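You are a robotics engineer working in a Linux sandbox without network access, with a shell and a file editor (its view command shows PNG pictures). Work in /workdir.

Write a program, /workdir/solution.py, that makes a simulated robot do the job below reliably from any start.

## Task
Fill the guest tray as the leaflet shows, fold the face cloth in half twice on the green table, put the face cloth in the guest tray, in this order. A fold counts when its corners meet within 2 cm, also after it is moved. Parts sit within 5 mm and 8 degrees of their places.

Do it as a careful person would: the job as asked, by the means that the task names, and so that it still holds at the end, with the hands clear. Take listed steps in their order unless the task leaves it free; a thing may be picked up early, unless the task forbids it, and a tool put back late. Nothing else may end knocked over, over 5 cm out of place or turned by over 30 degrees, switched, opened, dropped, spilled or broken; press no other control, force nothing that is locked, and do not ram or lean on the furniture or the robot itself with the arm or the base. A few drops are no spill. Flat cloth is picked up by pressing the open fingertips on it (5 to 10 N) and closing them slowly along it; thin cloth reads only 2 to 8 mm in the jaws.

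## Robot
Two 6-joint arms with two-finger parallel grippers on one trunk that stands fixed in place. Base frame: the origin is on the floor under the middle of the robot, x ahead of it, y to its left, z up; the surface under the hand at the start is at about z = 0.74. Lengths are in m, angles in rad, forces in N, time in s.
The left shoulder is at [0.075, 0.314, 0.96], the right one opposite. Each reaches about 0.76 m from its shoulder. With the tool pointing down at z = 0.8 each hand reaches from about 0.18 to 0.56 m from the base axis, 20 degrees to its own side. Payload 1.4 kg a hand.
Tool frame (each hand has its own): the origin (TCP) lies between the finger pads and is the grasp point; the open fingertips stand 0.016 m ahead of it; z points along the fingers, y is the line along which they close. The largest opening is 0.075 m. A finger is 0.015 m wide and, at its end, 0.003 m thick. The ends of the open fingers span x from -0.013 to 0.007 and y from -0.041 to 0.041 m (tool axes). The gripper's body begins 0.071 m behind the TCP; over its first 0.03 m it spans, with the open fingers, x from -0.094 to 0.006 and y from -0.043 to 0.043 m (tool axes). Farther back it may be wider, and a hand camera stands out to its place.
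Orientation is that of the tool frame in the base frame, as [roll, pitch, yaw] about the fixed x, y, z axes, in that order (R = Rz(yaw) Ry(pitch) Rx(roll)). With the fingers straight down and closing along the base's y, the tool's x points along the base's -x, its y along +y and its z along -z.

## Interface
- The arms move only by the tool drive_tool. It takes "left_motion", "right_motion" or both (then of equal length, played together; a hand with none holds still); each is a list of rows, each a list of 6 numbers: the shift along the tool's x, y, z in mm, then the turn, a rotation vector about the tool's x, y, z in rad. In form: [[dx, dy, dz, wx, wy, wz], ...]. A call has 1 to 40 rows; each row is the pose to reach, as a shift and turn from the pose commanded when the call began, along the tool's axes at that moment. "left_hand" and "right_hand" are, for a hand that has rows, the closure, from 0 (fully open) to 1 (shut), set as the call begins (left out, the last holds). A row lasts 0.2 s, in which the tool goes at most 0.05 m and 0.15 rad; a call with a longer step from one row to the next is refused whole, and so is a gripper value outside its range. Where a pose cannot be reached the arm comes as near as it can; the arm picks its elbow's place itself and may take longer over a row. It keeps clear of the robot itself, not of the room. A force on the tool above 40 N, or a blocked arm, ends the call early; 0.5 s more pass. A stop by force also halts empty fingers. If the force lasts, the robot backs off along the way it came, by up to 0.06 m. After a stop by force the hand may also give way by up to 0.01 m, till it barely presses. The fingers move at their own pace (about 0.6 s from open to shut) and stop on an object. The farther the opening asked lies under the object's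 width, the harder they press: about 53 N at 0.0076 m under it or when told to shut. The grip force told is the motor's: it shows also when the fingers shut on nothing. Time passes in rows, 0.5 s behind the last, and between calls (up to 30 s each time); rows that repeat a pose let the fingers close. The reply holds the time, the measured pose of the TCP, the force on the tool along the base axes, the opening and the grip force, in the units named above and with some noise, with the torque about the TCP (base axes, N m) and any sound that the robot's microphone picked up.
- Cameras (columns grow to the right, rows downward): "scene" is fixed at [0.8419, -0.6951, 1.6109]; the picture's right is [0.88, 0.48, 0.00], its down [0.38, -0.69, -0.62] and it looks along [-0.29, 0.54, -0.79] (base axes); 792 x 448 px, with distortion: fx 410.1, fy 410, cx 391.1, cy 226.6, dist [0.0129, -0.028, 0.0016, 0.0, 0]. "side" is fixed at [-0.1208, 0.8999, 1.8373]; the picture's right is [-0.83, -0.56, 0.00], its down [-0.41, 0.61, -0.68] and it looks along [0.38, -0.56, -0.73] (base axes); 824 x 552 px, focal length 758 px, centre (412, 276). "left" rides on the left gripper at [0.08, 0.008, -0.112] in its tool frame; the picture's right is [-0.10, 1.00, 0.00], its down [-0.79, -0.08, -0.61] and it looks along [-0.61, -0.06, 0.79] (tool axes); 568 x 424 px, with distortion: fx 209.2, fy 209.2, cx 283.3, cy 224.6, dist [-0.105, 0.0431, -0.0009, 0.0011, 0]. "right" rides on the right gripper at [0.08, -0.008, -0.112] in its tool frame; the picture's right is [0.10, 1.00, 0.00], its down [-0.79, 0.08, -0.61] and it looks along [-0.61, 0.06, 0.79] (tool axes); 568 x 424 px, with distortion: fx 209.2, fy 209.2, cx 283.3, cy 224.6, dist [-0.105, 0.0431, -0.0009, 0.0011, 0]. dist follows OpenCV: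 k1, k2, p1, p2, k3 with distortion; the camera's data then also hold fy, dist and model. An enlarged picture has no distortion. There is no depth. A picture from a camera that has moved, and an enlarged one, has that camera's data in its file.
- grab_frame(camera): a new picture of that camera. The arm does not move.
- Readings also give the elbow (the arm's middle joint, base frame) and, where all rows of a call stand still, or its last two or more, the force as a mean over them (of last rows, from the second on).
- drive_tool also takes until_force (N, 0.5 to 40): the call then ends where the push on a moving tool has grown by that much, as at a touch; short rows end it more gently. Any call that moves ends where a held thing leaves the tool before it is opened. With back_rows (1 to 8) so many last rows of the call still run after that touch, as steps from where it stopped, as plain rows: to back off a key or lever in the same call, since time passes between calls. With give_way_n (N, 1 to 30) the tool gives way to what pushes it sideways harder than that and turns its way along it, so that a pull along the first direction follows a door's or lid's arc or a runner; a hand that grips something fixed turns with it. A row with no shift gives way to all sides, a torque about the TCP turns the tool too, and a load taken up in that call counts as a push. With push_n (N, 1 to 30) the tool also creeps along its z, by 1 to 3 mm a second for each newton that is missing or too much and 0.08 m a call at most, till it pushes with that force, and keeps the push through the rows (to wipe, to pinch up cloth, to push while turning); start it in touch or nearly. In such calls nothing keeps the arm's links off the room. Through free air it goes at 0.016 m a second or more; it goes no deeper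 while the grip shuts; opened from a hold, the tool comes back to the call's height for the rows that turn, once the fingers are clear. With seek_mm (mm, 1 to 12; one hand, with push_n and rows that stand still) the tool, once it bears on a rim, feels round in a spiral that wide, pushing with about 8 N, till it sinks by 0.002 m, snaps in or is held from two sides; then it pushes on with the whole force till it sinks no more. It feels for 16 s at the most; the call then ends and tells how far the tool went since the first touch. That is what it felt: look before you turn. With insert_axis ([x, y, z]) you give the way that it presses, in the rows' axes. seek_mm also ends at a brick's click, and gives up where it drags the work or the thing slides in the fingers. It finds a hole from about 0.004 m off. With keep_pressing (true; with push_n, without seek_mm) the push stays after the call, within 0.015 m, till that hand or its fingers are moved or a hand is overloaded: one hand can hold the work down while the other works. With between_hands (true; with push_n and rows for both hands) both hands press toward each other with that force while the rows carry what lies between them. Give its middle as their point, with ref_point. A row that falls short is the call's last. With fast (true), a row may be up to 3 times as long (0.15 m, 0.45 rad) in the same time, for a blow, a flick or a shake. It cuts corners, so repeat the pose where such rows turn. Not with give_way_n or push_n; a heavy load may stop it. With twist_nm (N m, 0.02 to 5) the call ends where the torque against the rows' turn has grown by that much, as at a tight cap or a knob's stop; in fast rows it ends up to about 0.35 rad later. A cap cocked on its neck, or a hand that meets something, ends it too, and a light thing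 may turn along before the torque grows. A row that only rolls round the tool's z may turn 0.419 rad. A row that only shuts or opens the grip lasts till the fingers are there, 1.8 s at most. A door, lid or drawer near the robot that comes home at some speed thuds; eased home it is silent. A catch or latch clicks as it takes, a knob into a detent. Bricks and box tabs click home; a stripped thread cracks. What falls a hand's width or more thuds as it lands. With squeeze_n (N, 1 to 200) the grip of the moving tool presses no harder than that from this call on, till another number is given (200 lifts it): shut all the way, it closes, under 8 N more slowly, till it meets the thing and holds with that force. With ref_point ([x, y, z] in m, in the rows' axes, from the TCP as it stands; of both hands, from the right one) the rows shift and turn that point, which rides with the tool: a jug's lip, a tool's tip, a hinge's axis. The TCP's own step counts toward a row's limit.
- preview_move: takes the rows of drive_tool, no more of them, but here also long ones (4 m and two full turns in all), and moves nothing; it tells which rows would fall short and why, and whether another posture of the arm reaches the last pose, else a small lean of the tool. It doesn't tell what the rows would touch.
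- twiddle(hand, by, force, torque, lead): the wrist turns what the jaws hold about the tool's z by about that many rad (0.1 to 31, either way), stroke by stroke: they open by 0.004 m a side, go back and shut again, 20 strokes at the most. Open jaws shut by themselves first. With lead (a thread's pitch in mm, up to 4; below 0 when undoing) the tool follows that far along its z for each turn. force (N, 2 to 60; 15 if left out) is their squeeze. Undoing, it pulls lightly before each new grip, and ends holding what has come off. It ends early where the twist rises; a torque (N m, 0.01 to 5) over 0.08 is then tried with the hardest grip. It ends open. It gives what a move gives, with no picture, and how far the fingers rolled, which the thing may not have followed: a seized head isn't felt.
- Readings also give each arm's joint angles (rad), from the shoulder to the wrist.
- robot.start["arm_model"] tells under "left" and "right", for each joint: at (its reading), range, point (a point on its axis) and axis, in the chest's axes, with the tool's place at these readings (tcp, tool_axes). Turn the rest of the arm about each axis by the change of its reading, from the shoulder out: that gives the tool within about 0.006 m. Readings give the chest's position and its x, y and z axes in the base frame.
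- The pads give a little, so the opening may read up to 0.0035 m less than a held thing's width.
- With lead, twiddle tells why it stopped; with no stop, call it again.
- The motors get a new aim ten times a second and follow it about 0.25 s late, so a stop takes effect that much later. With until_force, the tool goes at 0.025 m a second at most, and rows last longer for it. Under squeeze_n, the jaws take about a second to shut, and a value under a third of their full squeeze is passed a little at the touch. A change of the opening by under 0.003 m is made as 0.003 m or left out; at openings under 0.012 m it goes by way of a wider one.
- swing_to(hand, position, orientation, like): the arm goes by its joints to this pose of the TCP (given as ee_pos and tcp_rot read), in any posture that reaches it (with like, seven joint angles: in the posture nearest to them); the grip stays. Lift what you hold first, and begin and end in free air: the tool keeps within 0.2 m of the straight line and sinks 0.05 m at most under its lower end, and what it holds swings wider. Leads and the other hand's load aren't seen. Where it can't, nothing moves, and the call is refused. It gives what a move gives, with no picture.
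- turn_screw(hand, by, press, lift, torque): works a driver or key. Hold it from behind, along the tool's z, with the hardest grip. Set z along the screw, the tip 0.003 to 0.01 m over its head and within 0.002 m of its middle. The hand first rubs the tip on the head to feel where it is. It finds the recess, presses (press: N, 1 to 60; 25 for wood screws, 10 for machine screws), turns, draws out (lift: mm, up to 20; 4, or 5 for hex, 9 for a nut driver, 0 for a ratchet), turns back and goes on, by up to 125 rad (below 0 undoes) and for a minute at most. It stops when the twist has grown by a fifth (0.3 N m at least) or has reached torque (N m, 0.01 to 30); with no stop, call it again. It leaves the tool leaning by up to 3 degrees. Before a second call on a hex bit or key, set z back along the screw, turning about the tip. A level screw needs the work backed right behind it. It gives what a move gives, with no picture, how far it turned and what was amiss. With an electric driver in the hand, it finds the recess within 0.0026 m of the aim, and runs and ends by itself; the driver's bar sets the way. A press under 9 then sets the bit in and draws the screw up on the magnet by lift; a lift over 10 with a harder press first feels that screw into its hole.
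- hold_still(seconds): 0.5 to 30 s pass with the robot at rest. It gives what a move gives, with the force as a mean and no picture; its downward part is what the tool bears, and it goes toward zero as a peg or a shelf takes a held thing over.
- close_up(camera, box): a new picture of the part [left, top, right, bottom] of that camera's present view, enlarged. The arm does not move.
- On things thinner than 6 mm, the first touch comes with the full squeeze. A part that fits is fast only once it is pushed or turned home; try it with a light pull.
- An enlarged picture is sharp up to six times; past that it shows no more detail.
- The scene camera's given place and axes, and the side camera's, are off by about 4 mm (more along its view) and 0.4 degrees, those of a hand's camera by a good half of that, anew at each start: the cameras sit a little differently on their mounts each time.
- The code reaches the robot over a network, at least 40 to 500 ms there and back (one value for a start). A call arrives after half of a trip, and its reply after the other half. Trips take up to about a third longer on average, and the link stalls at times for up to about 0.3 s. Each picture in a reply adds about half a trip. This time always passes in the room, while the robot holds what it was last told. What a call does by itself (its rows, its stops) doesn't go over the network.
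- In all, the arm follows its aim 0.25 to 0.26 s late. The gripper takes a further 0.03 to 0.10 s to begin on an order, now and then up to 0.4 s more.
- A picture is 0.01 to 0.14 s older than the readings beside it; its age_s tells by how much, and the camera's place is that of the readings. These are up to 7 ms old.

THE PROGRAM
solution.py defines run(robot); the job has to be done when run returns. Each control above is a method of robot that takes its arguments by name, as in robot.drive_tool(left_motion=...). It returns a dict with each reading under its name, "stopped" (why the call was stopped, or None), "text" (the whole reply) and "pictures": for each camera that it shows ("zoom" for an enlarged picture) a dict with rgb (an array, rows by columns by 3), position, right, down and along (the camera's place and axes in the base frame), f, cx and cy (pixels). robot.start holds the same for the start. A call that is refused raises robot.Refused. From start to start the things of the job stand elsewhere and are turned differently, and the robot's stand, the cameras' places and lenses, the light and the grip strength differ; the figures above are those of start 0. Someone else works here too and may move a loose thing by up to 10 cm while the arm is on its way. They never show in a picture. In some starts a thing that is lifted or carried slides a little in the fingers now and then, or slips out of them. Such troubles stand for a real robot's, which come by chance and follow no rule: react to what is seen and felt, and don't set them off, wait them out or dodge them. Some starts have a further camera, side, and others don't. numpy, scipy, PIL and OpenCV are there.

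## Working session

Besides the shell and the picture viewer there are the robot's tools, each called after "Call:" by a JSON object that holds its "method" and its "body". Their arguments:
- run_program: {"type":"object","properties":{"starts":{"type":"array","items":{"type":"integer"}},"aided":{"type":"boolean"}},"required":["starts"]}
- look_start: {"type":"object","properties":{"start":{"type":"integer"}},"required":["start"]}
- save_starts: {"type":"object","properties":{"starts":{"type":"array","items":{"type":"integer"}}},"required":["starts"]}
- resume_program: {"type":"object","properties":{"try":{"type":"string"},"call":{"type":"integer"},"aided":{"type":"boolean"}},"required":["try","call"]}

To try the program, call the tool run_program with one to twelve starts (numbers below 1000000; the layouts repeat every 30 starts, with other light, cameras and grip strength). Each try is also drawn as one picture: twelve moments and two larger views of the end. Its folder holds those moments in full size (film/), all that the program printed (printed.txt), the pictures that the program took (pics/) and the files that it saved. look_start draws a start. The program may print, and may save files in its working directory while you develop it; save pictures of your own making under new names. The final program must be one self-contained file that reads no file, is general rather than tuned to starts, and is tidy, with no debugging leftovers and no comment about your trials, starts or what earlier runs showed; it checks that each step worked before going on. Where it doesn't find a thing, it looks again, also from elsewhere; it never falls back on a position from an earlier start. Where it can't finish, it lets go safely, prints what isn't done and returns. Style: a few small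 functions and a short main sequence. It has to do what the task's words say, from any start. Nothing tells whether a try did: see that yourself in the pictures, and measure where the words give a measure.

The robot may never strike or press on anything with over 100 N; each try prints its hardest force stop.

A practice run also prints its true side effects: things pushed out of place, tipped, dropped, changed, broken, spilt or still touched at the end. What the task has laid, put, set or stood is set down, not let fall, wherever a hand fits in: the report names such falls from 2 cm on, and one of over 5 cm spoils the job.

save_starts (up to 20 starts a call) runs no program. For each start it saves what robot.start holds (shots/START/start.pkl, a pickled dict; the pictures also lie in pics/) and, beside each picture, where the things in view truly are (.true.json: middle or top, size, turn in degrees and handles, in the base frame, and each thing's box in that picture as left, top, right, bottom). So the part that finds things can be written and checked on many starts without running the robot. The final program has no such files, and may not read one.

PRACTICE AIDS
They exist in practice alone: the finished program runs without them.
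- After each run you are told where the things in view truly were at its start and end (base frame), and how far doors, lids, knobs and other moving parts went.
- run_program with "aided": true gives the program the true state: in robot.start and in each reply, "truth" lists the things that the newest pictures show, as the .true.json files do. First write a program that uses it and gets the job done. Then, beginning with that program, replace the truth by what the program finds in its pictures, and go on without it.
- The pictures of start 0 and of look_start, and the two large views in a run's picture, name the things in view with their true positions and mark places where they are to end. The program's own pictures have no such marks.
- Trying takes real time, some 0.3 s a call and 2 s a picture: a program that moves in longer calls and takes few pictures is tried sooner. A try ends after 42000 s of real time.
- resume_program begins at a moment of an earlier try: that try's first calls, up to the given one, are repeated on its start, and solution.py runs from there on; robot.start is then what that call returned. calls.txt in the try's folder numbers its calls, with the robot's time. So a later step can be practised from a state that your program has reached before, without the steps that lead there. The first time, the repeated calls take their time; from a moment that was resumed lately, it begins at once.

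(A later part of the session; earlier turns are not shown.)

```bash
cd /workdir && cat src/handle.py src/corners.py src/fold.py
```

```text
# -------------------------------------------------------- handling the cloth

TOE = np.array([0.002, 0.0, TIP])
STIFFNESS = np.array([90, 90, 90, 18, 14, 14])
NIP_SQUEEZE, EMPTY, WIDEST_ROLL = 25, 0.0007, 1.8


def tips_at(spot, height, axes):
    """The tool's pose that has the fingertips at a height over a spot of the table."""
    return at_level(spot, TABLE_Z + height) - axes @ TOE, axes


def tips(pose):
    return pose[0] + pose[1] @ TOE


def shifted(pose, way):
    return pose[0] + at_level(way, 0.0), pose[1]


def within_reach(arm, pose):
    """The pose, leaned outwards or inwards about the fingertips as far as the arm needs to reach it."""
    aside = turn(2, arm.bearing(tips(pose)))[:, 1]
    for lean in sorted(np.arange(-0.9, 1.7, 0.04), key=abs):
        leaned = tips_at(tips(pose), tips(pose)[2] - TABLE_Z, spin(-lean * aside) @ pose[1])
        q = arm.solve(*leaned, 0.12)
        if q is not None and arm.leeway(q) > 0.003:
            return leaned
    raise Trouble("a pose is out of reach")


def reaching(arm, spot, height, heading, lean=0.0):
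    """The tool's pose over a spot that comes nearest to a heading and an outward lean."""
    roll = np.clip(heading - arm.bearing(spot), -WIDEST_ROLL, WIDEST_ROLL)
    return within_reach(arm, tips_at(spot, height, hand_axes(arm.bearing(spot), lean, roll)))


def heading_of(arm, pose):
    """Where the hand's camera faces, as an angle near the arm's bearing."""
    return arm.bearing(pose[0]) + wrap(angle_of(pose[1][:, 1]) - np.pi / 2 - arm.bearing(pose[0]))


def footings(scene, arm, spot, across, gap):
    """The rating and the tool's pose for each way that the fingertips can stand level on a spot."""
    for way, lean in itertools.product((1, -1), (0.05, -0.2, 0.28, -0.42, 0.5, 0.7, 0.88)):
        pose = tips_at(spot, 0, hand_axes(angle_of(way * leftwards(across)), lean))
        rating = ease(arm, pose, np.array([0.05, 0.05, 0.15, 0.05, 0.05, 0.05]))
        if rating is not None:
            rating -= lean ** 2 + crowding(scene, arm, lifted(pose, 0.003), None, gap)
            if rating > -np.inf:
                yield rating, pose


def is_free(scene, ways):
    """Whether the arms can go through equally many poses together and meet nothing but the table top."""
    ways = spaced({arm: [way[0], *way] for arm, way in ways.items()}, 0.05, 0.2)
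    paths = {arm: [arm.solve(*pose, 0.01) for pose in way] for arm, way in ways.items()}
    if any(q is None for path in paths.values() for q in path):
        dev_why("reach", [[i for i, q in enumerate(path) if q is None] for path in paths.values()])
        return False
    for arm, path in paths.items():
        other = scene.rig.other(arm)
        for i, q in enumerate(path):
            room = scene.room(arm, q, 0.03, neighbour=other.bulk(paths[other][i] if other in paths else other.goal))
            room[0, 1] = np.inf
            if room.min() < 0:
                dev_why(arm.side, i, len(path), np.unravel_index(room.argmin(), room.shape), room.min())
                return False
    return True


def pressing(arm, pose, force):
    """The posture to aim at for the fingertips to press down with a force at this pose."""
    q = arm.solve(*pose)
    if q is None:
        raise Trouble("a pose is out of reach")
    levers = jacobian(arm.side, q)
    lift = levers[2] + np.cross(levers[3:].T, pose[1] @ TOE)[:, 2]
    return np.clip(q - force * lift / STIFFNESS, *arm.limits.T)


def hover(scene, poses, gap):
    for arm, pose in poses.items():
        travel(scene, arm, arm.solve(*lifted(pose, HOVER)), max(gap, 1e-4))


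def touch_down(scene, poses, force):
    """Press the hovering fingertips on the cloth at poses on the table; gives the poses at which they have met it."""
    rig = scene.rig
    rig.follow({arm: [lifted(pose, 0.03)] * 3 for arm, pose in poses.items()}, 0.07)
    for arm, pose in poses.items():
        rig.settle(arm, lifted(pose, 0.03)[0], 0.0025, weights=(1, 1, 0.2), rounds=2)
    rig.follow({arm: [lifted(arm.aim(), -0.03)] * 2 for arm in poses}, 0.06)
    poses = {arm: lifted(pose, arm.pose()[0][2] - pose[0][2] - 0.002) for arm, pose in poses.items()}
    rig.play({arm: [pressing(arm, pose, share * force) for share in (0.5, 1, 1)] for arm, pose in poses.items()})
    log("pressed", [((tips(pose) - TABLE_Z * UP) * 1000, (tips(arm.pose()) - tips(pose)) * 1000, DEV["last"][arm.side + "_wrist_force"]) for arm, pose in poses.items()])
    return poses


def rub(scene, poses, shifts, force, rows, **grip):
    """Move pressing fingertips evenly along the table."""
    shares = [*np.linspace(0, 1, rows + 1)[1:], 1, 1]
    scene.rig.play({arm: [pressing(arm, shifted(pose, share * shifts[arm]), force) for share in shares]
                    for arm, pose in poses.items()}, **grip)
    return {arm: shifted(pose, shifts[arm]) for arm, pose in poses.items()}


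def nip(scene, poses, shifts, force=6):
    """Pinch up the cloth, shifting the hands as they close for one finger to stay; gives the points that are held."""
    poses = touch_down(scene, poses, force)
    poses = rub(scene, poses, shifts, force, 4, gaps={arm: 0.0 for arm in poses}, squeeze=NIP_SQUEEZE)
    log("shut", [(arm.gap * 1000, (tips(arm.pose()) - tips(pose)) * 1000) for arm, pose in poses.items()])
    held = {arm: tips(arm.pose())[:2] for arm in poses}
    carry(scene, {arm: [lifted(pose, 0.005), lifted(pose, 0.025)] for arm, pose in poses.items()})
    return held


def carry(scene, ways, speed=0.14):
    """Move the hands that hold the cloth."""
    scene.rig.follow(ways, speed)
    if min(arm.gap for arm in ways) < EMPTY:
        raise Trouble("the cloth is not in the fingers")


def lift_off(scene, arms):
    try:
        scene.rig.follow({arm: [lifted(arm.pose(), 0.015), reaching(arm, tips(arm.pose()), 0.09, heading_of(arm, arm.pose()))]
                          for arm in arms}, 0.1)
    except Trouble:
        scene.rig.swing({arm: arm.q - [0, 0.2, 0, 0, 0, 0] for arm in arms})


def release(scene, arms):
    scene.rig.grip({arm: 0.04 for arm in arms})
    lift_off(scene, arms)


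def set_down(scene, poses, inward, height):
    """Bring pinched points down at poses on the table, drawing the cloth straight behind them, and let go."""
    carry(scene, {arm: [lifted(shifted(pose, 0.012 * inward), height + 0.035), *[lifted(pose, height + 0.014)] * 3]
                  for arm, pose in poses.items()}, 0.06)
    for arm, pose in poses.items():
        scene.rig.settle(arm, lifted(pose, height + 0.014)[0], 0.002, weights=(1, 1, 0.3))
    scene.rig.follow({arm: [lifted(arm.aim(), pose[0][2] + height - arm.pose()[0][2])] * 2 for arm, pose in poses.items()}, 0.05)
    log("set down", [(arm.pose()[0] - pose[0]) * 1000 for arm, pose in poses.items()])
    release(scene, poses)


def let_go(scene):
    """After a mishap, lower what the hands still hold of the cloth on to the work place and take them away."""
    def holds(arm):
        return EMPTY < arm.gap < 0.028 and tips(arm.pose())[2] > TABLE_Z + 0.05
    for arm in sorted(scene.rig.arms[::-1], key=holds):
        spot, heading = tips(arm.pose()), heading_of(arm, arm.pose())
        with contextlib.suppress(Trouble):
            if holds(arm) and not holds(scene.rig.other(arm)):
                make_way(scene, arm)
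                stages = [(0.1, spot[2] - TABLE_Z), *np.linspace((0.13, spot[2] - TABLE_Z), (0.18, 0.035), 5)]
                way = [reaching(arm, work_place(scene) + [ahead, 0], height, heading) for ahead, height in stages]
                while way and not is_free(scene, {arm: way}):
                    way.pop()
                scene.rig.follow({arm: [arm.aim(), *way]})
        with contextlib.suppress(Trouble):
            scene.rig.grip({arm: 0.045})
            if tips(arm.pose())[2] < TABLE_Z + 0.07:
                lift_off(scene, [arm])


def best_footing(scene, spot, across, gap, shift):
    """The arm and the tool's pose that are best for pressing on a spot and moving on from there."""
    options = [(rating, arm, pose) for arm in scene.rig.arms for rating, pose in footings(scene, arm, spot, across, gap)
               if is_free(scene, {arm: [pose, shifted(pose, shift), lifted(shifted(pose, shift), 0.03)]})]
    if not options:
        raise Trouble("the cloth is out of reach")
    return max(options, key=first)[1:]


def smooth_out(scene, spot, way):
    """Hold the cloth down at a spot with one finger while the other strokes it the given way."""
    arm, pose = best_footing(scene, spot, way, OPENING, way * OPENING / 2)
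    tilted = tips_at(spot, 0, spin(at_level(leftwards(way), 0.0) * -0.05) @ pose[1])
    hover(scene, {arm: tilted}, 0)
    poses = touch_down(scene, {arm: tilted}, 3)
    for gap in np.linspace(0, OPENING, 4)[1:]:
        poses = rub(scene, poses, {arm: way * OPENING / 6}, 3, 1, gaps={arm: gap})
    lift_off(scene, [arm])


# ------------------------------------------------- the corners of the layers

def peer(scene, target, azimuth, elevation):
    """A close shot of a point from a direction, or None if no camera gets there."""
    way = np.r_[np.cos(elevation) * turn(2, azimuth)[:2, 0], np.sin(elevation)]
    options = []
    for arm, aside, lean, roll in itertools.product(scene.rig.arms, np.arange(-3, 4) * 0.4, np.arange(-3, 6) * 0.22, np.arange(-3, 4) * 0.6):
        axes = hand_axes(arm.bearing(target) + aside, lean, roll)
        right, down, along = -way @ axes @ arm.eye[1]
        for distance in (0.13, 0.18, 0.23) if abs(right) < 0.8 * along and -0.7 * along < down < -0.25 * along else ():
            q = arm.solve(target + distance * way - axes @ arm.eye[0], axes, 0.08)
            if q is not None and tips(arm.pose(q))[2] > TABLE_Z + 0.06:
                options.append((np.linalg.norm(q - arm.goal) + 10 * distance, arm, q))
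    for _, arm, q in sorted(options, key=first):
        if scene.room(arm, q, OPENING).min() > 0.008:
            with contextlib.suppress(Trouble):
                make_way(scene, arm)
                travel(scene, arm, q, OPENING)
                return scene.rig.look(arm, target + block([-0.025, -0.025, -0.01], [0.025, 0.025, 0.01], 1))
    return None


def corner_shots(scene, corner, inward):
    target = at_level(corner + 0.012 * inward, TABLE_Z + 0.012)
    shots = []
    for aside, elevation in ((-0.7, 0.7), (-0.2, 0.6), (0.2, 0.75), (0.7, 0.7), (0, 1.15)):
        shots.append(peer(scene, target, angle_of(-inward) + aside, elevation))
        log("peer", aside, elevation, shots[-1] and (shots[-1].arm.side, np.linalg.norm(shots[-1].position - target)))
        if shots[-1]:
            dev_note("layers", (corner, inward))
    return [shot for shot in shots if shot]


# --------------------------------------------------------- folding the cloth

LAY_DOUBLE = np.array([(-0.04, 0.32), (-0.04, 0.31), (-0.04, 0.3), (0, 0.28), (0.06, 0.26), (0.12, 0.228), (0.175, 0.18),
                       (0.205, 0.135), (0.13, 0.125), (0.08, 0.085), (0.065, 0.06), (0.03, 0.012)])
CARRY_HEIGHT = 0.21
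TUNE = dict(skew=0.007, bias=0.005, short=0.04, out=0.012, tilt=0.5, high=0.09, end=0.033, bite=0.038, w=0.5, drag=0.005, scoop=0.3, force=8, grab=0.06, w2=0.45,
            tilts=(0.19, 0.24, 0.33, 0.5, 0.6), lay=((0.075, 0.21, -0.3), (0.075, 0.12, -0.3), (0.055, 0.08, -0.3), (0.025, 0.045, -0.25), (0, 0.022, -0.2)))


def fold_first(scene, square):
    """Lift the flat cloth by its near corners, lay its far half down, and bring the corners on to the other two."""
    rig, ends = scene.rig, square[[3, 0]]
    edge = unit(ends[1] - ends[0])
    plan = plan_laying(scene, ends, [LAY_DOUBLE] * 2)
    if not plan:
        raise Trouble("the cloth is out of reach")
    poses, shifts, ways = plan
    hover(scene, poses, NIP_GAP)
    errors = [sight_corner(scene, arm, end, SIDES[arm.side] * edge, leftwards(edge), 0.005) - end for arm, end in zip(rig.arms, ends)]
    if np.abs(errors).max() > 0.02:
        raise Trouble("the cloth is not where it was")
    held = nip(scene, {arm: shifted(poses[arm], 0.7 * error) for arm, error in zip(rig.arms, errors)}, shifts)
    ends = ends + 0.7 * np.array(errors)
    carry(scene, {arm: way[:-1] + [way[-2]] * 2 for arm, way in ways.items()})
    corners = [sight_corner(scene, arm, work_place(scene) + [0.02, side * SIDE / 2], [0, -side], [1, 0], 0.003)
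               for arm, side in zip(rig.arms, (1, -1))]
    along = unit(corners[1] - corners[0])
    if abs(np.linalg.norm(corners[1] - corners[0]) - SIDE + 0.003) > 0.012:
        raise Trouble("the lower half of the cloth does not lie flat")
    swerve, goals = turn(2, angle_of(along) - angle_of(ends[1] - ends[0])), {}
    for arm, corner, end in zip(rig.arms, corners, ends):
        # The upper layer is laid a little askew: it will run ahead on the inside of the second fold.
        corner = corner + TUNE["skew"] * (along - SIDES[arm.side] * leftwards(along)) - TUNE["bias"] * leftwards(along)
        goals[arm] = tips_at(corner + swerve[:2, :2] @ (held[arm] - end), 0, swerve @ poses[arm][1])
        log("goal", arm.side, end, held[arm], corner, tips(goals[arm]))
    set_down(scene, goals, leftwards(along), 0.01)


def scoop(scene, arm, poses, gaps):
    """Pinch up both layers of an edge: the hand tilts as it closes, so that the outer finger stays on the table."""
    hover(scene, {arm: poses[0]}, gaps[0])
    confirm_outline(scene, arm)
    sunk = touch_down(scene, {arm: poses[0]}, TUNE["force"])[arm][0][2] - poses[0][0][2]
    for pose, gap in zip(poses[1:], gaps[1:]):
        scene.rig.play({arm: [pressing(arm, lifted(pose, sunk), TUNE["force"])] * 3}, {arm: gap}, NIP_SQUEEZE)
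        log("scoop", arm.gap * 1000, (tips(arm.pose()) - tips(pose)) * 1000)


def fold_second(scene, strip):
    """Turn the left end of the strip over on to its right end, in an arc that keeps it taut, and sweep its edge open."""
    arm, gaps = scene.rig.left, (0.062, 0.042, 0.022, 0.0)
    along = unit(strip[:2].mean(0) - strip[2:].mean(0))
    across = leftwards(along)
    held = [TUNE["w"], 1 - TUNE["w"]] @ strip[2:] + TUNE["bite"] * along
    end = [1 - TUNE["w"], TUNE["w"]] @ strip[:2] - TUNE["short"] * along - TUNE["out"] * across
    stages = [(held - along * max(gap, 0.01) / 2, 0, -tilt) for gap, tilt in zip(gaps, (0.07, 0.1, TUNE["scoop"] * 0.65, TUNE["scoop"]))]
    stages += [(held + (end - held) * (1 - np.cos(angle)) / 2, 0.012 + (TUNE["end"] - 0.012) * angle / np.pi + TUNE["high"] * np.sin(angle),
                np.interp(angle, (0.3, 2), (-TUNE["scoop"], TUNE["tilt"]))) for angle in np.linspace(0.1, np.pi, 15)]
    stages += [(end + 0.055 * along, 0.033, 0.35), (end + 0.055 * along, 0.1, 0.2)]
    for lean in (0.2, 0.35, 0.05, 0.5):
        way = [tips_at(spot, height, spin(at_level(across, 0.0) * tilt) @ hand_axes(angle_of(across), lean))
               for spot, height, tilt in stages]
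        if is_free(scene, {arm: way}):
            log("flip", lean)
            scoop(scene, arm, way, gaps)
            carry(scene, {arm: way[len(gaps):-2] + [way[-3]] * 2}, 0.12)
            scene.rig.settle(arm, way[-3][0], 0.003, weights=(1, 1, 0.3), rounds=2)
            dev_zoom(scene, "held")
            scene.rig.grip({arm: 0.04})
            return scene.rig.follow({arm: way[-2:]}, 0.08)
    raise Trouble("the cloth is out of reach")


def folded_to(scene, depth, height):
    """The corners of the folded cloth, which has to be half as wide as the flat one, and so deep."""
    outline = see_cloth(scene, height)
    corners = quadrangle(outline)
    log("folded", corners, side_lengths(corners), shortfalls(outline, corners))
    if np.abs(side_lengths(corners) - [SIDE / 2, depth] * 2).max() > 0.025 or shortfalls(outline, corners).max() > 0.025:
        raise Trouble("the fold is not neat")
    return corners


def tilted_way(stages, along, side, lean):
    """The tool's poses for stages of spot, height and tilt, with the fingers closing along a direction."""
    across = leftwards(along)
    return [tips_at(spot, height, spin(at_level(across, 0.0) * tilt) @ hand_axes(angle_of(side * across), lean))
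            for spot, height, tilt in stages]


def ways_into_bay(scene, arm, pose, side, lean):
    """The rating and the poses of each way to lay the cloth, which hangs from its open edge, into the bay."""
    middle = scene.tray.world([*Tray.bay, 0])[:2]
    for quarter in np.arange(4) * np.pi / 2:
        along = turn(2, scene.tray.place.value[2] + quarter)[:2, 0]
        end = middle + (TUNE["grab"] - SIDE / 4 - TUNE["drag"]) * along
        way = [tips_at(tips(pose) + 0.03 * unit(pose[1][:, 1] * [side, side, 0]) * -1, height, pose[1]) for height in (0.09, CARRY_HEIGHT)]
        way += tilted_way([(end + back * along, height, tilt) for back, height, tilt in TUNE["lay"]], along, side, lean)
        with contextlib.suppress(Trouble):
            way[:4] = [within_reach(arm, high) for high in way[:4]]
            if ease(arm, way[-1]) is not None and is_free(scene, {arm: [pose, *way]}):
                yield ease(arm, way[-1]) + 0.2 * way[-1][1][:, 1] @ pose[1][:, 1] - 0.2 * np.sin(quarter), way, along


def put_in_bay(scene, packet):
    """Pinch the open edge of the folded cloth and lay it in the tray's bay."""
    arm, gaps = scene.rig.right, (OPENING, 0.058, 0.042, 0.028, 0.0)
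    along = unit(packet[2:].mean(0) - packet[:2].mean(0))
    held = [1 - TUNE["w2"], TUNE["w2"]] @ packet[:2] + TUNE["grab"] * along
    stages = [(held - along * max(gap, 0.018) * np.cos(tilt) / 2, 0.007, -tilt) for gap, tilt in zip(gaps, TUNE["tilts"])]
    options = []
    for side, lean in itertools.product((1, -1), (0.05, -0.2, 0.28, -0.42, 0.5)):
        poses = tilted_way(stages, along, side, lean)
        if is_free(scene, {arm: [lifted(poses[0], HOVER), *poses]}):
            options += [(rating - lean ** 2, poses, side, lean) for rating, _, _ in ways_into_bay(scene, arm, poses[-1], side, lean)]
    if not options:
        raise Trouble("the cloth is out of reach")
    _, poses, side, lean = max(options, key=first)
    log("grab", side, lean)
    scoop(scene, arm, poses, gaps)
    dev_zoom(scene, "held")
    pose = poses[-1]
    for _ in range(3):
        _, way, along = max(ways_into_bay(scene, arm, pose, side, lean), key=first, default=[None] * 3)
        if not way:
            raise Trouble("the bay is out of reach")
        carry(scene, {arm: way[:3]}, 0.1)
        dev_zoom(scene, "carried", 0.15)
        before = scene.tray.world(Tray.corners)
        scene.find_tray_again([scene.overview(), scene.rig.look(arm)])
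        if np.abs(scene.tray.world(Tray.corners) - before).max() < 0.008:
            break
    carry(scene, {arm: way[3:] + way[-1:]}, 0.07)
    dev_zoom(scene, "held")
    for gap in (0.035, 0.055, OPENING):
        scene.rig.follow({arm: [shifted(way[-1], -along * (gap - 0.015) / 2)] * 2}, gaps={arm: gap})
    lift_off(scene, [arm])
```

```bash
cd /workdir && cat src/outline.py src/spread.py exp/m1.py src/devhead.py
```

```text
# ------------------------------------------------------- the cloth's outline

SIDE, CELL = 0.3, 0.002
CLOTH_LOOKOUTS = {"left": (0.25, 0.26, 0.98, 0, -0.1, 0), "right": (0.9, 0.32, 1.0, 0, 0.05, 0)}


def is_purple(c):
    blueness = c[..., 1] + 0.5 * np.minimum(c[..., 0], 0.3) - 0.1 * np.clip(c[..., 2], -1.5, 0.5)
    return ramp(blueness, 0.3, 0.54) * band(c[..., 0], 0.03, 0.1, 0.5, 0.65)


def cloth_outline(scene, shots, height):
    """The outline, anticlockwise, of what looks like cloth at this height in every shot that sees it."""
    spans = [np.arange(-size / 2 - 0.04, size / 2 + 0.04, CELL) for size in scene.table.size]
    cells = scene.table.world(at_level(np.stack(np.meshgrid(*spans), -1), height))
    votes = np.full(cells.shape[:2], 2.0, np.float32)
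    for shot in shots:
        if shot.position[0] > scene.leaflet.place.value[0]:
            shot.hide(scene.leaflet.corners(), 0.008)
        pixels = shot.project(cells)
        votes = np.where(shot.open(pixels), np.minimum(votes, sample(shot.painted(is_purple), pixels)), votes)
    mask = cv2.GaussianBlur(votes % 2, (0, 0), 1.0) > 0.5
    loops = cv2.findContours(mask.astype(np.uint8), cv2.RETR_EXTERNAL, cv2.CHAIN_APPROX_NONE)[0]
    if max(map(cv2.contourArea, loops), default=0) < 0.06 * (SIDE / CELL) ** 2:
        raise Trouble("the cloth is not found")
    loop = max(loops, key=cv2.contourArea)[::-1, 0]
    return along_loop(cells[loop[:, 1], loop[:, 0], :2], CELL)[0]


def see_cloth(scene, height=0.003):
    """The cloth's outline from the scene camera and from both hands."""
    rig = scene.rig
    make_way(scene)
    shots = [scene.overview()]
    rig.swing({arm: lookout(arm, *CLOTH_LOOKOUTS[arm.side]) for arm in rig.arms}, gaps={arm: 0.0 for arm in rig.arms})
    rig.rest()
    shots += [rig.look(arm) for arm in rig.arms]
    rig.swing({arm: arm.parked for arm in rig.arms})
    scene.find_tray_again(shots)
    scene.heap, scene.outline = None, cloth_outline(scene, shots, height)
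    dev_outline(scene.outline, "seen")
    return scene.outline


def confirm_outline(scene, arm):
    """Make sure that a hand's camera finds cloth all along the inside of the last outline."""
    shot = scene.rig.look(arm)
    inside = scene.outline + 0.012 * leftwards(unit(np.roll(scene.outline, -5, 0) - np.roll(scene.outline, 5, 0)))
    pixels = shot.project(at_level(inside, TABLE_Z + 0.004))
    if np.mean(is_table(shot.colours(pixels)) * shot.open(pixels)) > 0.15:
        raise Trouble("the cloth is not where it was")


def share_open(outline):
    return cv2.contourArea(outline.astype(np.float32)) / SIDE ** 2


def leftwards(way):
    return np.asarray(way)[..., 1::-1] * [-1, 1]


def angle_of(way):
    return np.arctan2(way[..., 1], way[..., 0])


def nearest(outline, point):
    return outline[np.linalg.norm(outline - point, axis=1).argmin()]


def quadrangle(outline):
    """Where the four straight sides of an outline meet, anticlockwise from the near right."""
    corners = cv2.boxPoints(cv2.minAreaRect(outline.astype(np.float32))).astype(float)
    normals = unit(leftwards(np.roll(corners, -1, 0) - corners))
    offsets = np.sum(normals * corners, 1)
    for width in (0.012, 0.006, 0.004):
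        misses = outline @ normals.T - offsets
        for i in range(4):
            weights = (np.abs(misses).argmin(1) == i) / (1 + (misses[:, i] / width) ** 2) ** 2 + 1e-9
            normal = np.linalg.eigh(np.cov(outline.T, aweights=weights))[1][:, 0]
            if abs(normal @ normals[i]) > 0.9:
                normals[i] = normal * np.sign(normal @ normals[i])
            offsets[i] = np.average(outline @ normals[i], weights=weights)
    corners = np.array([np.linalg.solve(normals[[i - 1, i]], offsets[[i - 1, i]]) for i in range(4)])
    return np.roll(corners, -corners.sum(1).argmin(), 0)


def side_lengths(corners):
    return np.linalg.norm(np.roll(corners, -1, 0) - corners, axis=1)


def shortfalls(outline, corners):
    """How far the outline stays from each corner."""
    return np.array([np.linalg.norm(nearest(outline, corner) - corner) for corner in corners])


def straight_edges(outline):
    """The ends of the outline's long straight stretches, and how much each end looks like a corner of the cloth."""
    def bend(reach):
        ahead, behind = (np.roll(outline, int(k * reach / CELL), 0) - outline for k in (-1, 1))
        return wrap(angle_of(ahead) - angle_of(-behind))
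    wide, sharp = bend(0.05), bend(0.016)
    likeness = band(wide, 1.0, 1.4, 1.8, 2.3) * ramp(sharp, 0.7, 1.2)
    ends = np.flatnonzero((sharp + wide == ndimage.maximum_filter1d(sharp + wide, 25, mode="wrap")) & (sharp + wide > 0.7))
    ends = np.r_[ends, np.flatnonzero((wide == ndimage.minimum_filter1d(wide, 25, mode="wrap")) & (wide < -0.5))]
    for i, j in itertools.permutations(ends, 2):
        stretch = np.roll(outline, -i, 0)[:(j - i) % len(outline) + 1]
        length = np.linalg.norm(stretch[-1] - stretch[0])
        bulge = np.abs((stretch - stretch[0]) @ leftwards(unit(stretch[-1] - stretch[0]))).max()
        if 0.22 < length < 0.37 and bulge < 0.008 + 0.04 * length:
            yield outline[[i, j]], likeness[[i, j]]


def sight_corner(scene, arm, guess, along, inward, height):
    """Where a hand's camera sees a corner of the cloth whose edges run the given ways."""
    shot = scene.rig.look(arm, at_level(guess + ring(0.08, 8), TABLE_Z))
    steps = np.stack(np.meshgrid(*[np.arange(-80, 81) / 1000] * 2), -1)
    grid = guess + steps @ [along, inward]
    pixels = shot.project(at_level(grid, TABLE_Z + height))
    votes = (2 * sample(shot.painted(is_purple), pixels) - 1) * shot.open(pixels)
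    depth = steps[50:-50, 50:-50].min(-1)
    pattern = np.sign(depth) * (np.abs(depth) < 0.0075)
    scores = cv2.filter2D(votes, -1, pattern / np.abs(pattern).sum(), borderType=cv2.BORDER_CONSTANT)
    corner = grid.reshape(-1, 2)[scores.argmax()]
    log("corner", guess, corner, scores.max(), dev_cloth())
    dev_note("corner")
    if scores.max() < 0.5:
        raise Trouble("a corner of the cloth is not seen")
    return corner


# ------------------------------------------------------- spreading the cloth

NIP_GAP, BITE = 0.042, 0.032
# How far ahead of the work place and how high the hands go while they lay a hanging cloth down.
LAY_OUTWARDS = np.array([(-0.02, 0.33), (0.01, 0.265), (0.09, 0.19), (0.18, 0.11), (0.23, 0.065), (0.275, 0.025), (0.3, 0.009)])
LAY_INWARDS = np.array([(0.36, 0.33), (0.33, 0.265), (0.25, 0.19), (0.16, 0.11), (0.11, 0.065), (0.065, 0.025), (0.03, 0.009)])


def work_place(scene):
    """The middle of the near edge of a free square beside the tray."""
    beside = scene.tray.world(Tray.corners)[:, 1].max() + 0.045 + SIDE / 2
    return np.array([max(scene.table.place.value[0] - Table.size[0] / 2 + 0.015, 0.26), max(beside, 0.12)])


def corner_nips(scene, arm, corner, along, inward):
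    """The rating, the tool's pose, the closing shift and the point that is held, for each way to pinch a corner."""
    diagonal = unit(along + inward)
    for across, merit in ((diagonal, 0.5), (along, 0), (inward, 0)):
        held = corner + BITE * unit(across + diagonal)
        for rating, pose in footings(scene, arm, held - across * NIP_GAP / 2, across, NIP_GAP):
            yield rating + merit, pose, across * 0.4 * NIP_GAP, held


def laying_ways(scene, nips, span, course, lean):
    """The poses that take two pinched points up, square them to the robot and lay the cloth down behind them."""
    left, right = (nips[arm][3] for arm in scene.rig.arms)
    swerve = wrap(np.pi / 2 - angle_of(left - right))
    stages = [(1, work_place(scene) + [ahead, 0], height) for ahead, height in course]
    stages = [(share, stages[0][1], height) for share, height in ((0, 0.1), (0.25, 0.22), (0.5, 0.29), (0.75, 0.33))] + stages
    ways = {}
    for arm, (_, pose, shift, _) in nips.items():
        ways[arm] = [lifted(shifted(pose, shift), 0.03)]
        for share, goal, height in stages:
            half = SIDES[arm.side] * (share * span * unit(left - right) + (1 - share) * (left - right)) / 2
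            spot = share * goal + (1 - share) * (left + right) / 2 + turn(2, share * swerve)[:2, :2] @ half
            ways[arm].append(reaching(arm, spot, height, heading_of(arm, pose) + share * swerve, lean))
    return ways


def plan_laying(scene, ends, courses, whole=False):
    """The poses and shifts that pinch the ends of an edge and the ways on along the course for a near or a far edge, or None."""
    along = unit(ends[1] - ends[0])
    options = []
    for arms in (scene.rig.arms, scene.rig.arms[::-1]):
        swerve = wrap(-SIDES[arms[0].side] * np.pi / 2 - angle_of(along))
        choices = [list(corner_nips(scene, arm, end, sign * along, leftwards(along)))
                   for arm, end, sign in zip(arms, ends, (1, -1))] if abs(swerve) < 2.1 else [[]]
        for pair in itertools.product(*choices):
            twists = [abs(heading_of(arm, n[1]) + swerve - arm.bearing(work_place(scene) + [0.15, 0])) for arm, n in zip(arms, pair)]
            rating = pair[0][0] + pair[1][0] - np.sum(ramp(np.array(twists), 1.4, 3)) * 2
            options.append((rating, dict(zip(arms, pair)), courses[arms[0] is scene.rig.right]))
    options = (option for option in sorted(options, key=first, reverse=True)
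               if is_free(scene, {arm: [n[1], lifted(n[1], HOVER)] for arm, n in option[1].items()}))
    for _, nips, course in itertools.islice(options, 25):
        span = np.linalg.norm(np.subtract(*[n[3] for n in nips.values()]))
        span += SIDE - 0.004 - np.linalg.norm(ends[1] - ends[0]) if whole else 0
        for lean in (0, 0.4, 0.8):
            with contextlib.suppress(Trouble):
                ways = laying_ways(scene, nips, span, course, lean)
                if is_free(scene, ways):
                    log("laying", ends, course[0], "span", span, lean, [(arm.side, n[0], n[2]) for arm, n in nips.items()])
                    return {arm: n[1] for arm, n in nips.items()}, {arm: n[2] for arm, n in nips.items()}, ways
    return None


def lay_by_edge(scene, outline, known, last, turn_over):
    """Lift the cloth by a long straight stretch, best an edge of its own, and lay it down; gives where it was let go."""
    rated = []
    for ends, likeness in straight_edges(outline):
        length = np.linalg.norm(ends[1] - ends[0])
        likeness = np.maximum(likeness, [0.7 * any(np.linalg.norm(end - corner) < 0.05 for corner in known) for end in ends])
        again = len(last) == 2 and shortfalls(ends, last).max() < 0.07
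        whole = abs(length - SIDE + 0.012) < 0.025 and likeness.min() > 0.3
        rated.append((likeness.sum() + whole - 5 * abs(length - SIDE) - 3 * again, ends, whole))
    log("edges", [(r, e) for r, e, _ in sorted(rated, key=first, reverse=True)[:3]])
    for rating, ends, whole in sorted(rated, key=first, reverse=True)[:3]:
        plan = rating > 0 and plan_laying(scene, ends, (LAY_INWARDS, LAY_OUTWARDS)[::-1 if turn_over else 1], whole)
        if plan:
            dev_mark(ends)
            poses, shifts, ways = plan
            hover(scene, poses, NIP_GAP)
            nip(scene, poses, shifts)
            carry(scene, ways)
            release(scene, scene.rig.arms)
            return [tips(way[-1])[:2] for way in ways.values()]
    return None


def lay_by_tip(scene, outline, middle):
    """Hang the cloth from an outlying point and lay it down with its lowest corner trailing; gives where it was let go."""
    arm = scene.rig.left
    end = np.minimum(work_place(scene) + [0.14, 0.26], [1, scene.table.place.value[1] + Table.size[1] / 2 - 0.07])
    start = end - [0, 0.42]
    for tip, _ in peaks(outline, np.linalg.norm(outline - middle, axis=1), 8, 0.05):
        inward = unit(outline.mean(0) - tip)
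        sides = unit(inward - leftwards(inward)), unit(inward + leftwards(inward))
        for _, pose, shift, held in sorted(corner_nips(scene, arm, tip, *sides), key=first, reverse=True)[:6]:
            stages = [(held, 0.1), ((held + start) / 2, 0.33), (start, 0.43)]
            stages += [(start + share * (end - start), height) for share, height in ((0.2, 0.34), (0.55, 0.18), (0.9, 0.03), (1, 0.012))]
            roll = heading_of(arm, pose) - arm.bearing(held)
            try:
                way = [reaching(arm, spot, height, arm.bearing(spot) + roll) for spot, height in stages]
            except Trouble:
                continue
            if is_free(scene, {arm: [lifted(pose, 0.03), *way]}):
                dev_mark([tip])
                hover(scene, {arm: pose}, NIP_GAP)
                nip(scene, {arm: pose}, {arm: shift})
                carry(scene, {arm: way}, 0.18)
                release(scene, [arm])
                return [end]
    raise Trouble("the cloth is out of reach")


def spread(scene):
    """Lay the cloth out flat; gives its corners."""
    last, known, best, idle, smoothed = [], [], 0, 0, 0
    for _ in range(16):
        outline = see_cloth(scene)
        square, share = quadrangle(outline), share_open(outline)
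        short = shortfalls(outline, square)
        squarish = np.abs(side_lengths(square) - SIDE).max() < 0.025 and share > 0.85
        log("open", share, side_lengths(square), short)
        if squarish and short.max() < 0.011:
            return square
        try:
            if squarish and short.max() < 0.05 and smoothed < 3:
                smoothed += 1
                corner = square[short.argmax()]
                way = unit(corner - nearest(outline, corner))
                dev_mark([corner - way * (2 * short.max() + 0.015), corner])
                smooth_out(scene, corner - way * (2 * short.max() + 0.015), way)
                continue
            best, idle = (share, 0) if share > best + 0.04 else (best, idle + 1)
            if len(last) == 1:
                known = known + [outline[np.linalg.norm(outline - last[0], axis=1).argmax()]]
            laid = last and idle < 3 and lay_by_edge(scene, outline, known, last, smoothed > 1)
            if not laid:
                laid, best = lay_by_tip(scene, outline, np.mean(last or outline, 0)), 0
            last, known, smoothed = laid, laid if last else [], 0
        except Trouble as trouble:
            log("TROUBLE", trouble)
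            let_go(scene)
            last, known = [], []
    raise Trouble("the cloth does not come to lie flat")
def views(scene,Q):
    R=scene.rig.right
    for h in (.06,.09):
        travel(scene,R,R.solve(*reaching(R,Q[0]+.02*unit(Q[2]-Q[0]),h,R.bearing(Q[0]),.6)),OPENING)
        scene.rig.look(R,at_level(Q[0]+.012*unit(Q[2]-Q[0])+ring(.06,8),TABLE_Z+.012)).note='layers'
    make_way(scene)
def run(robot):
    rig=Rig(Spy(robot)); rng=np.random.default_rng(int(abs(rig.lenses['scene'].position[0])*1e5)+PAR.get('seed',0)); scene=None
    try:
        table,tray,leaflet,shots=survey(rig)
        scene=Scene(rig,table,tray,leaflet)
        for s in shots: s.screen=leaflet
        take_stock(scene,[scene.overview(),shots[2],shots[4],shots[9],shots[11],shots[17]])
        fill_tray(scene); dev_save(scene)
        base=dict(TUNE)
        for k in range(PAR['n']+2):
            if time.time()-DEV['t0']>PAR['limit']*60: break
            for name,v in PAR['vary'].items(): TUNE[name]=float(rng.choice(v))
            log('TUNE',{n:TUNE[n] for n in PAR['vary']})
            try:
                Q=spread(scene); log('FLAT',dev_cloth()); dev_save(scene,f'flat{k}.pkl')
                fold_first(scene,Q); make_way(scene); dev_zoom(scene,'FOLD1',.16); dev_save(scene,f'strip{k}.pkl')
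                fold_second(scene,folded_to(scene,SIDE,.006)); make_way(scene); dev_zoom(scene,'FOLD2'); dev_save(scene,f'packet{k}.pkl')
                Q=folded_to(scene,SIDE/2,.012); views(scene,Q)
                if k>=PAR['n']-1 or time.time()-DEV['t0']>PAR['limit']*60-600:
                    put_in_bay(scene,Q); make_way(scene); dev_zoom(scene,'LAID',.14); fill_tray(scene); break
            except Trouble as t:
                log('TROUBLE',t); let_go(scene)
    except Exception:
        log(traceback.format_exc()); print(traceback.format_exc()[-200:])
    finally:
        dump(scene and dict(table=scene.table.place.value,tray=scene.tray.place.value,leaflet=scene.leaflet.place.value))
import pickle, time, os, traceback
DEV = dict(shots=[], t0=time.time(), calls=0, t=0, truth=None, file=None)
def fmt(a):
    if isinstance(a, (np.ndarray, np.floating, float)): return str(np.round(np.asarray(a, float), 4).tolist())
    if isinstance(a, (list, tuple)): return '[' + ', '.join(map(fmt, a)) + ']'
    return str(a)
def log(*a):
    s = ' '.join(map(fmt, a))
    if DEV['file']: print(f"[c{DEV['calls']} t{DEV['t']:.0f} p{len(DEV['shots'])-1}]", s, file=DEV['file'], flush=True)
    elif DEV.get('say'): print(s)
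def keep(shot):
    if DEV['file']: shot.truth = DEV['truth']; shot.call = DEV['calls']; DEV['shots'].append(shot)
    if len(DEV['shots']) > 45: DEV['shots'][-45].smooth = None
class Spy:
    def __init__(s, robot):
        s.r = robot; s.start = robot.start; s.Refused = robot.Refused; DEV['truth'] = robot.start.get('truth'); DEV['file'] = open('log.txt', 'w')
    def __getattr__(s, name):
        def call(**k):
            DEV['calls'] += 1
            o = getattr(s.r, name)(**k)
            DEV['t'] = o.get('t', DEV['t']); DEV['truth'] = o.get('truth', DEV['truth']); DEV['last'] = o
            for line in o['text'].split('\n'):
                if not line.startswith(('left', 'right', 'chest', 't:', 'taken')) and 'times' not in line: log('  >>', line)
            return o
        return call
def true_things():
    T = {}
    for t in DEV['truth'] or []:
        n = t['name'].split()[-1]
        if 'centre' in t and 'cheese' not in t['name']: T[{'tube': 'balm'}.get(n, n)] = t
    return T
def dump(extra=None):
    S = [dict(rgb=cv2.imencode('.jpg', s.rgb, [cv2.IMWRITE_JPEG_QUALITY, 97, cv2.IMWRITE_JPEG_SAMPLING_FACTOR, cv2.IMWRITE_JPEG_SAMPLING_FACTOR_444])[1], position=s.position, axes=s.axes, focal=s.focal, centre=s.centre, dist=s.dist, tint=s.tint,
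              hidden=cv2.imencode('.png', s.hidden)[1], cam=s.arm.side if s.arm else 'scene', q=s.q, truth=s.truth, call=s.call, note=getattr(s, 'note', None),
              hands=getattr(s, 'hands', None)) for s in DEV['shots']]
    pickle.dump(dict(shots=S, extra=extra), open('shots.pkl', 'wb'))
    log('real time', round(time.time() - DEV['t0']), 'cpu', round(time.process_time()))

def dev_pose(t):
    return np.array(t['centre']), t['tilt']
def dev_true(part):
    t = true_things().get(part.name)
    return t and [((np.array(t['centre']) - part.world([0, 0, max(t['size'][2], part.height) / 2 if part.name == 'candle' else part.height / 2])) * 1000).round(1), t['tilt']]
def dev_offset(scene, part):
    T = true_things(); t, y = T.get(part.name), T.get('tray')
    if not t or not y: return None
    seat = np.array(y['centre']) + turn(2, scene.tray.place.value[2]) @ [*Tray.pockets[part.name if part.name != 'soap' else 'dish'][:2], 0]
    return [((np.array(t['centre']) - seat)[:2] * 1000).round(1), 'foot', round((t['foot_top_z'][0] - .74) * 1000), 'tilt', t['tilt']]

def dev_save(scene, name='state.pkl'):
    rig = scene.rig
    D = dict(table=scene.table.place.value, tray=scene.tray.place.value, leaflet=scene.leaflet.place.value, scene_error=rig.scene_error.value,
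             tints={(k.side if k else 'scene'): v for k, v in rig.tints.items()}, lenses={k: {a: b for a, b in v.__dict__.items() if a != 'rgb'} for k, v in rig.lenses.items()},
             parts=[(p.frame and p.pose(), p.stowed) for p in scene.parts], calls=DEV['calls'],
             arms=[dict(offsets=a.offsets.value, stand=a.stand.value, mount=a.mount.value, **{k: getattr(a, k) for k in ('way', 'trim', 'goal', 'sent', 'parked', 'eye', 'limits', 'base', 'side')}) for a in rig.arms])
    pickle.dump(D, open(name, 'wb')); log('SAVED', name, DEV['calls'])
def dev_load(robot, D):
    rig = Rig.__new__(Rig); rig.robot = robot; rig.arms = []
    for d in D['arms']:
        a = Arm.__new__(Arm); a.__dict__.update(d); a.load = a.hold = None
        for k in ('offsets', 'stand', 'mount'): setattr(a, k, Unknown(d[k], 0.001))
        a.read(robot.start); a.parked_bulk = a.bulk(a.parked); rig.arms.append(a)
    rig.left, rig.right = rig.arms; rig.scene_error = Unknown(D['scene_error'], 0.001)
    rig.tints = {getattr(rig, k, None): v for k, v in D['tints'].items()}; rig.lenses = {}
    for k, v in D['lenses'].items(): rig.lenses[k] = View.__new__(View); rig.lenses[k].__dict__.update(v)
    scene = Scene(rig, Table(D['table']), Tray(D['tray']), Leaflet(D['leaflet'])); rig.screen = scene.leaflet
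    for p, (pose, stowed) in zip(scene.parts, D['parts']):
        p.stowed = stowed
        if pose: p.put(*pose)
    DEV['calls'] = D['calls']; DEV['scene'] = scene
    return scene
def dev_cloth():
    c = true_things().get('cloth')
    return c and [(np.array(c['own_corners']) * 1000 - [0, 0, 740]).round().astype(int).tolist(), c['lies_open']]
def dev_outline(outline, note):
    if DEV['file']:
        DEV['shots'][-1].note = note; DEV['shots'][-1].hands = DEV['outline'] = dict(outline=outline, marks=[]); log(note, dev_cloth())
def dev_mark(points):
    if DEV['file']: DEV['outline']['marks'] = np.array(points)
def dev_note(note, more=None):
    if DEV['file']: DEV['shots'][-1].note = note; DEV['shots'][-1].hands = more
def dev_why(*a):
    DEV['why'] = fmt(a)
    if DEV.get('whys'): log('why', *a)
def dev_zoom(scene, note, r=0.11):
    c = true_things().get('cloth')
    if DEV['file'] and c:
        at = tips(min(scene.rig.arms, key=lambda a: a.pose()[0][2]).pose()) if note in ('held', 'carried') else at_level(c['centre'], .75)
        scene.rig.look(None, at + block([-r, -r, -.01], [r, r, 0], 1)).note = note
        log(note, dev_cloth(), [((tips(a.pose()) * 1000).round(), a.gap) for a in scene.rig.arms if a.pose()[0][2] < .95])
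```

```bash
cd /workdir && cat src/scene.py src/cam.py
```

```text
# ----------------------------------------------------------------- the scene

class Heap:
    """The space that the crumpled cloth may fill: what looks like cloth from somewhere and bare from nowhere."""

    def __init__(self, cells, shots):
        self.cells = cells[self.filled(cells, shots) > 0.5]
        self.tree = cKDTree(np.r_[self.cells, [[0, 0, 0]]])

    @staticmethod
    def filled(cells, shots):
        cloth = bare = 0
        for shot in shots:
            c, seen = shot.colours(shot.project(cells)), shot.sees(cells)
            cloth = cloth + seen * is_cloth(c) * ramp(c[:, 2], -1.8, -1.4) / min(len(shots), 2)
            bare = np.maximum(bare, seen * (1 - is_cloth(c)) * ramp(c[:, 1], 0.15, 0.05) * np.maximum(is_table(c), ramp(c[:, 0], 0.2, 0.3)))
        return np.minimum(cloth, 1) - 2 * bare

    def clearance(self, points):
        """Distance to the cloth, which may be brushed."""
        gap = np.minimum(self.tree.query(points, distance_upper_bound=0.06)[0], 0.06) - 0.006
        return np.maximum(gap, 0.009 + 0.3 * gap)


class Scene:
    """Where everything is."""

    def __init__(self, rig, table, tray, leaflet):
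        self.rig, self.table, self.tray, self.leaflet = rig, table, tray, leaflet
        self.parts, self.heap, self.outline = make_parts(), None, None

    def spots(self, step, inset=0.0):
        """A grid on the table around the leaflet."""
        spots = self.table.world(at_level(block(inset - self.table.size / 2, self.table.size / 2 - inset, step), 0))
        return spots[self.leaflet.clearance(spots) > inset]

    def clearances(self, points, but=None):
        """Distances from points to each thing on the table."""
        return [points[..., 2] - TABLE_Z, self.tray.clearance(points), self.leaflet.clearance(points) - 0.012,
                *[part.clearance(points) - 0.003 for part in self.parts if part.frame and part is not but],
                *([self.heap.clearance(points)] if self.heap and self.heap is not but else [])]

    def room(self, arm, q, gap=None, but=None, neighbour=None):
        """What is free around the links, the fingers, the gripper's body and the load, thing by thing."""
        solids = arm.solids(q, gap)
        groups = [np.concatenate(solids[a:b]) for a, b in ((1, 3), (3, 9), (9, 13))]
        if arm.load:
            but = arm.load
            origin, axes = carried(arm.pose(q), arm.hold)
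            groups.append(but.corners[::4] @ axes.T + origin)
        points, firsts = np.concatenate(groups), np.cumsum([0] + [len(group) for group in groups[:-1]])
        gaps = np.minimum.reduceat(self.clearances(points, but) + [self.rig.clearance(arm, points, neighbour)], firsts, 1)
        gaps[-1, 2] = min(gaps[-1, 2], arm.leeway(q) + 0.007)
        return gaps - [0.008, 0.001, 0.007, 0.0][:len(groups)]

    def seat(self, part):
        """Where a part's foot belongs, and how deep it lies under the rim around it."""
        if part.name == "soap":
            return self.parts[0].world([0, 0, 0.006]), 0.016
        return self.tray.world([*self.tray.pockets[part.name][:2], self.tray.floor]), self.tray.deck - self.tray.floor

    def resting(self, part, spots, axes):
        """The origins of a part that stands or lies with its middle over these spots of the table or the tray."""
        ground = self.tray.covers(spots) * np.where(self.tray.local(spots)[..., 1] > 0.048, Tray.deck, Tray.floor)
        middle = ground + (part.height / 2 if axes[2, 2] > 0.7 else part.radius)
        return at_level(spots, TABLE_Z + middle) - axes[:, 2] * part.height / 2

    def locate(self, part, shots, postures):
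        """Find a loose part where it was or else anywhere in one of the postures; tells whether it is seen."""
        def evidence(pose):
            part.put(*pose, (0.008, 0.008, 0.0005, 0.003, 0.003, 1e-4 if pose[1][2, 2] > 0.7 else 0.2))
            share = fit_part(part, shots, 0.005)
            origin, axes = part.pose()
            return share + likeness(part, shots, origin[None], axes[:, 2])[0], (origin, axes)
        before = part.frame and part.pose()
        best = evidence(before) if before else (0, None)
        if best[0] < 1.2:
            spots, found = self.spots(0.006), []
            for other in self.parts:
                spots = spots[other.clearance(at_level(spots, TABLE_Z + 0.02)) > 0] if other.stowed else spots
            for axes in postures:
                origins = self.resting(part, spots, axes)
                found += [(score, (origin, axes)) for origin, score in peaks(origins, likeness(part, shots, origins, axes[:, 2]), 4, 0.015)]
            best = max([best] + [evidence(pose) for score, pose in sorted(found, key=first)[-6:] if score > 0.2], key=first)
        pose = best[1] if best[0] > 1.05 else before
        log("locate", part.name, best[0], pose and pose[0], pose and pose[1][:, 2], true_things().get(part.name, {}).get("centre"))
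        part.frame = None
        if pose:
            part.put(*pose)
        return best[0] > 1.05

    def follow_tray(self, shots, place=None):
        """Fit the tray, with what is in it, where it was or at a new place; tells whether it is there."""
        stowed = [part for part in self.parts if part.stowed]
        places = [self.tray.local(part.pose()[0]) for part in stowed]
        tray = Tray(place or self.tray.place.value, [part.name for part in stowed])
        reach = max((0.015 if place else 0.008) * shot.scale(tray.pose()[0]) for shot in shots)
        share = refine(shots, [tray], [tray.place] + [shot.error for shot in shots if shot.arm], np.geomspace(max(reach, 4), 2.5, 4))
        log("tray", share, tray.place.value)
        if share > 0.42:
            self.tray = tray
            for part, place in zip(stowed, places):
                part.put(tray.world(place), part.pose()[1])
        return share > 0.42

    def find_tray_again(self, shots):
        """Look for a tray that was moved, in one shot after the other."""
        turns = self.tray.place.value[2] + np.radians(np.arange(-87, 88, 3))
        return self.follow_tray(shots) or any(
            self.follow_tray(shots, find_oblong(shot, is_wood, Tray.size, TABLE_Z + 0.015, turns)) for shot in shots)

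    def loose(self):
        return [part for part in self.parts if not part.stowed and all(arm.load is not part for arm in self.rig.arms)]

    def update(self, shots, postures):
        """Take in new shots; gives the loose parts that they don't show."""
        cells = (self.spots(0.01)[:, None] + np.outer(np.arange(0.004, 0.07, 0.01), UP)).reshape(-1, 3)
        self.heap = Heap(cells, shots)
        return [part for part in self.loose() if not self.locate(part, shots, postures)]

    def overview(self):
        return self.rig.look(None, self.table.world(block((-0.35, -0.45, 0), (0.25, 0.45, 0.06), 1)))


def carried(tool, hold):
    """A held part's pose, from the tool's pose and the tool's pose in the part's frame."""
    axes = tool[1] @ hold[1].T
    return tool[0] - axes @ hold[0], axes


# -------------------------------------------------------------- free movement

DRAWN_IN = np.array([0.0, 0.0, 1.3, 1.4, 0.0, 0.0])
DETOURS = sorted(itertools.product((0, 0.1, 0.25, 0.5, 1), repeat=2), key=sum)


def joint_path(knots, step):
    return [q for a, b in zip(knots, knots[1:]) for q in np.linspace(a, b, 2 + int(np.abs(b - a).max() / step))[1:]]


def route(scene, arm, goal, gap=None):
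    """The postures on the most direct way to the goal that keeps clear of everything."""
    def room(postures):
        return min(scene.room(arm, q, gap, neighbour=neighbour).min() for q in postures)
    other = scene.rig.other(arm)
    neighbour = other.bulk(other.goal)
    enough = min(0.02, room([arm.goal, goal]) - 0.002)
    ways = []
    for shares in DETOURS:
        knots = [arm.goal, *[q + share * (DRAWN_IN - q) * [0, 1, 1, 1, 0, 0] for q, share in zip((arm.goal, goal), shares)], goal]
        ways.append((room(joint_path(knots, 0.05)), knots))
        if ways[-1][0] >= enough:
            break
    least, knots = max(ways, key=first)
    if least < min(enough, 0.003):
        raise Trouble("there is no free way")
    return knots


def travel(scene, arm, goal, gap=None):
    """Bring an arm to rest at a posture."""
    if goal is None:
        raise Trouble("a pose is out of reach")
    if np.abs(goal - arm.goal).max() > 1e-6:
        knots = route(scene, arm, goal, gap)
        path = joint_path(knots, 0.1)
        behind = [q for q in [arm.goal] + path if np.abs(q - goal).max() > 1e-6]
        ending = [goal + share * (behind[-1] - goal) for share in (0.3, 0.06, 0, 0)]
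        scene.rig.play({arm: behind[1:] + ending}, gap and {arm: gap})


def make_way(scene, worker=None):
    for arm in scene.rig.arms:
        if arm is not worker:
            travel(scene, arm, arm.parked)


def look_round(scene, places=(0, 2, 7)):
    """Shots from some of each hand's lookouts and from the scene camera."""
    shots = []
    for arm in sorted(scene.rig.arms, key=lambda arm: np.allclose(arm.goal, arm.parked)):
        for place in places:
            travel(scene, arm, lookout(arm, *LOOKOUTS[place]))
            shots.append(scene.rig.look(arm))
        travel(scene, arm, arm.parked)
    return [scene.overview()] + shots


# ------------------------------------------------------------------ pictures

class View:
    """One picture with its camera's pose (axes: right, down, along as columns)."""

    def __init__(self, picture):
        self.rgb = picture["rgb"]
        self.size = np.array(self.rgb.shape[1::-1])
        self.position = np.array(picture["position"], float)
        self.axes = Rotation.from_matrix(np.array([picture[k] for k in ("right", "down", "along")]).T).as_matrix()
        self.focal = np.array([picture["f"], picture.get("fy", picture["f"])])
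        self.centre = np.array([picture["cx"], picture["cy"]]) - 0.5
        self.dist = np.array(picture.get("dist", np.zeros(5)), float)

    def project(self, points, pose=None):
        """Pixels of points; those behind or far beside the camera land far outside the picture."""
        position, axes = pose or (self.position, self.axes)
        c = (np.asarray(points, float) - position) @ axes
        depth = np.maximum(c[..., 2], 1e-4)
        x, y = c[..., 0] / depth, c[..., 1] / depth
        k1, k2, p1, p2, k3 = self.dist
        r2 = np.minimum(x * x + y * y, 4.0)
        gain = 1 + r2 * (k1 + r2 * (k2 + r2 * k3))
        xc, yc = np.clip(x, -2, 2), np.clip(y, -2, 2)
        return np.stack([x * gain + 2 * p1 * xc * yc + p2 * (r2 + 2 * xc * xc),
                         y * gain + 2 * p2 * xc * yc + p1 * (r2 + 2 * yc * yc)], -1) * self.focal + self.centre

    def rays(self, pixels):
        flat = ((np.asarray(pixels, float) - self.centre) / self.focal).reshape(-1, 1, 2)
        flat = cv2.undistortPointsIter(flat, np.eye(3), self.dist, None, None, (cv2.TERM_CRITERIA_COUNT, 30, 0))
        return unit(np.c_[flat[:, 0], np.ones(len(flat))] @ self.axes.T).reshape(*np.shape(pixels)[:-1], 3)

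    def on_level(self, pixels, z):
        """Where the rays of the pixels meet the level z."""
        rays = self.rays(pixels)
        return self.position + rays * ((z - self.position[2]) / np.minimum(rays[..., 2:], -1e-3))

    def inside(self, pixels, margin=0):
        return np.all((pixels >= margin) & (pixels <= self.size - 1 - margin), -1)

    def scale(self, points):
        """Pixels per metre at the points."""
        return self.focal[0] / np.maximum((points - self.position) @ self.axes[:, 2], 0.01)


def sample(image, pixels):
    """Bilinear values of an image at pixels of any shape."""
    flat = np.clip(pixels.reshape(-1, 2), -1e4, 1e4).astype(np.float32)
    grid = np.resize(flat, (-(-max(len(flat), 1) // 512), 512, 2))
    values = cv2.remap(image, grid, None, cv2.INTER_LINEAR, borderMode=cv2.BORDER_REPLICATE)
    return values.reshape(-1, *image.shape[2:])[:len(flat)].reshape(*pixels.shape[:-1], *image.shape[2:])
```

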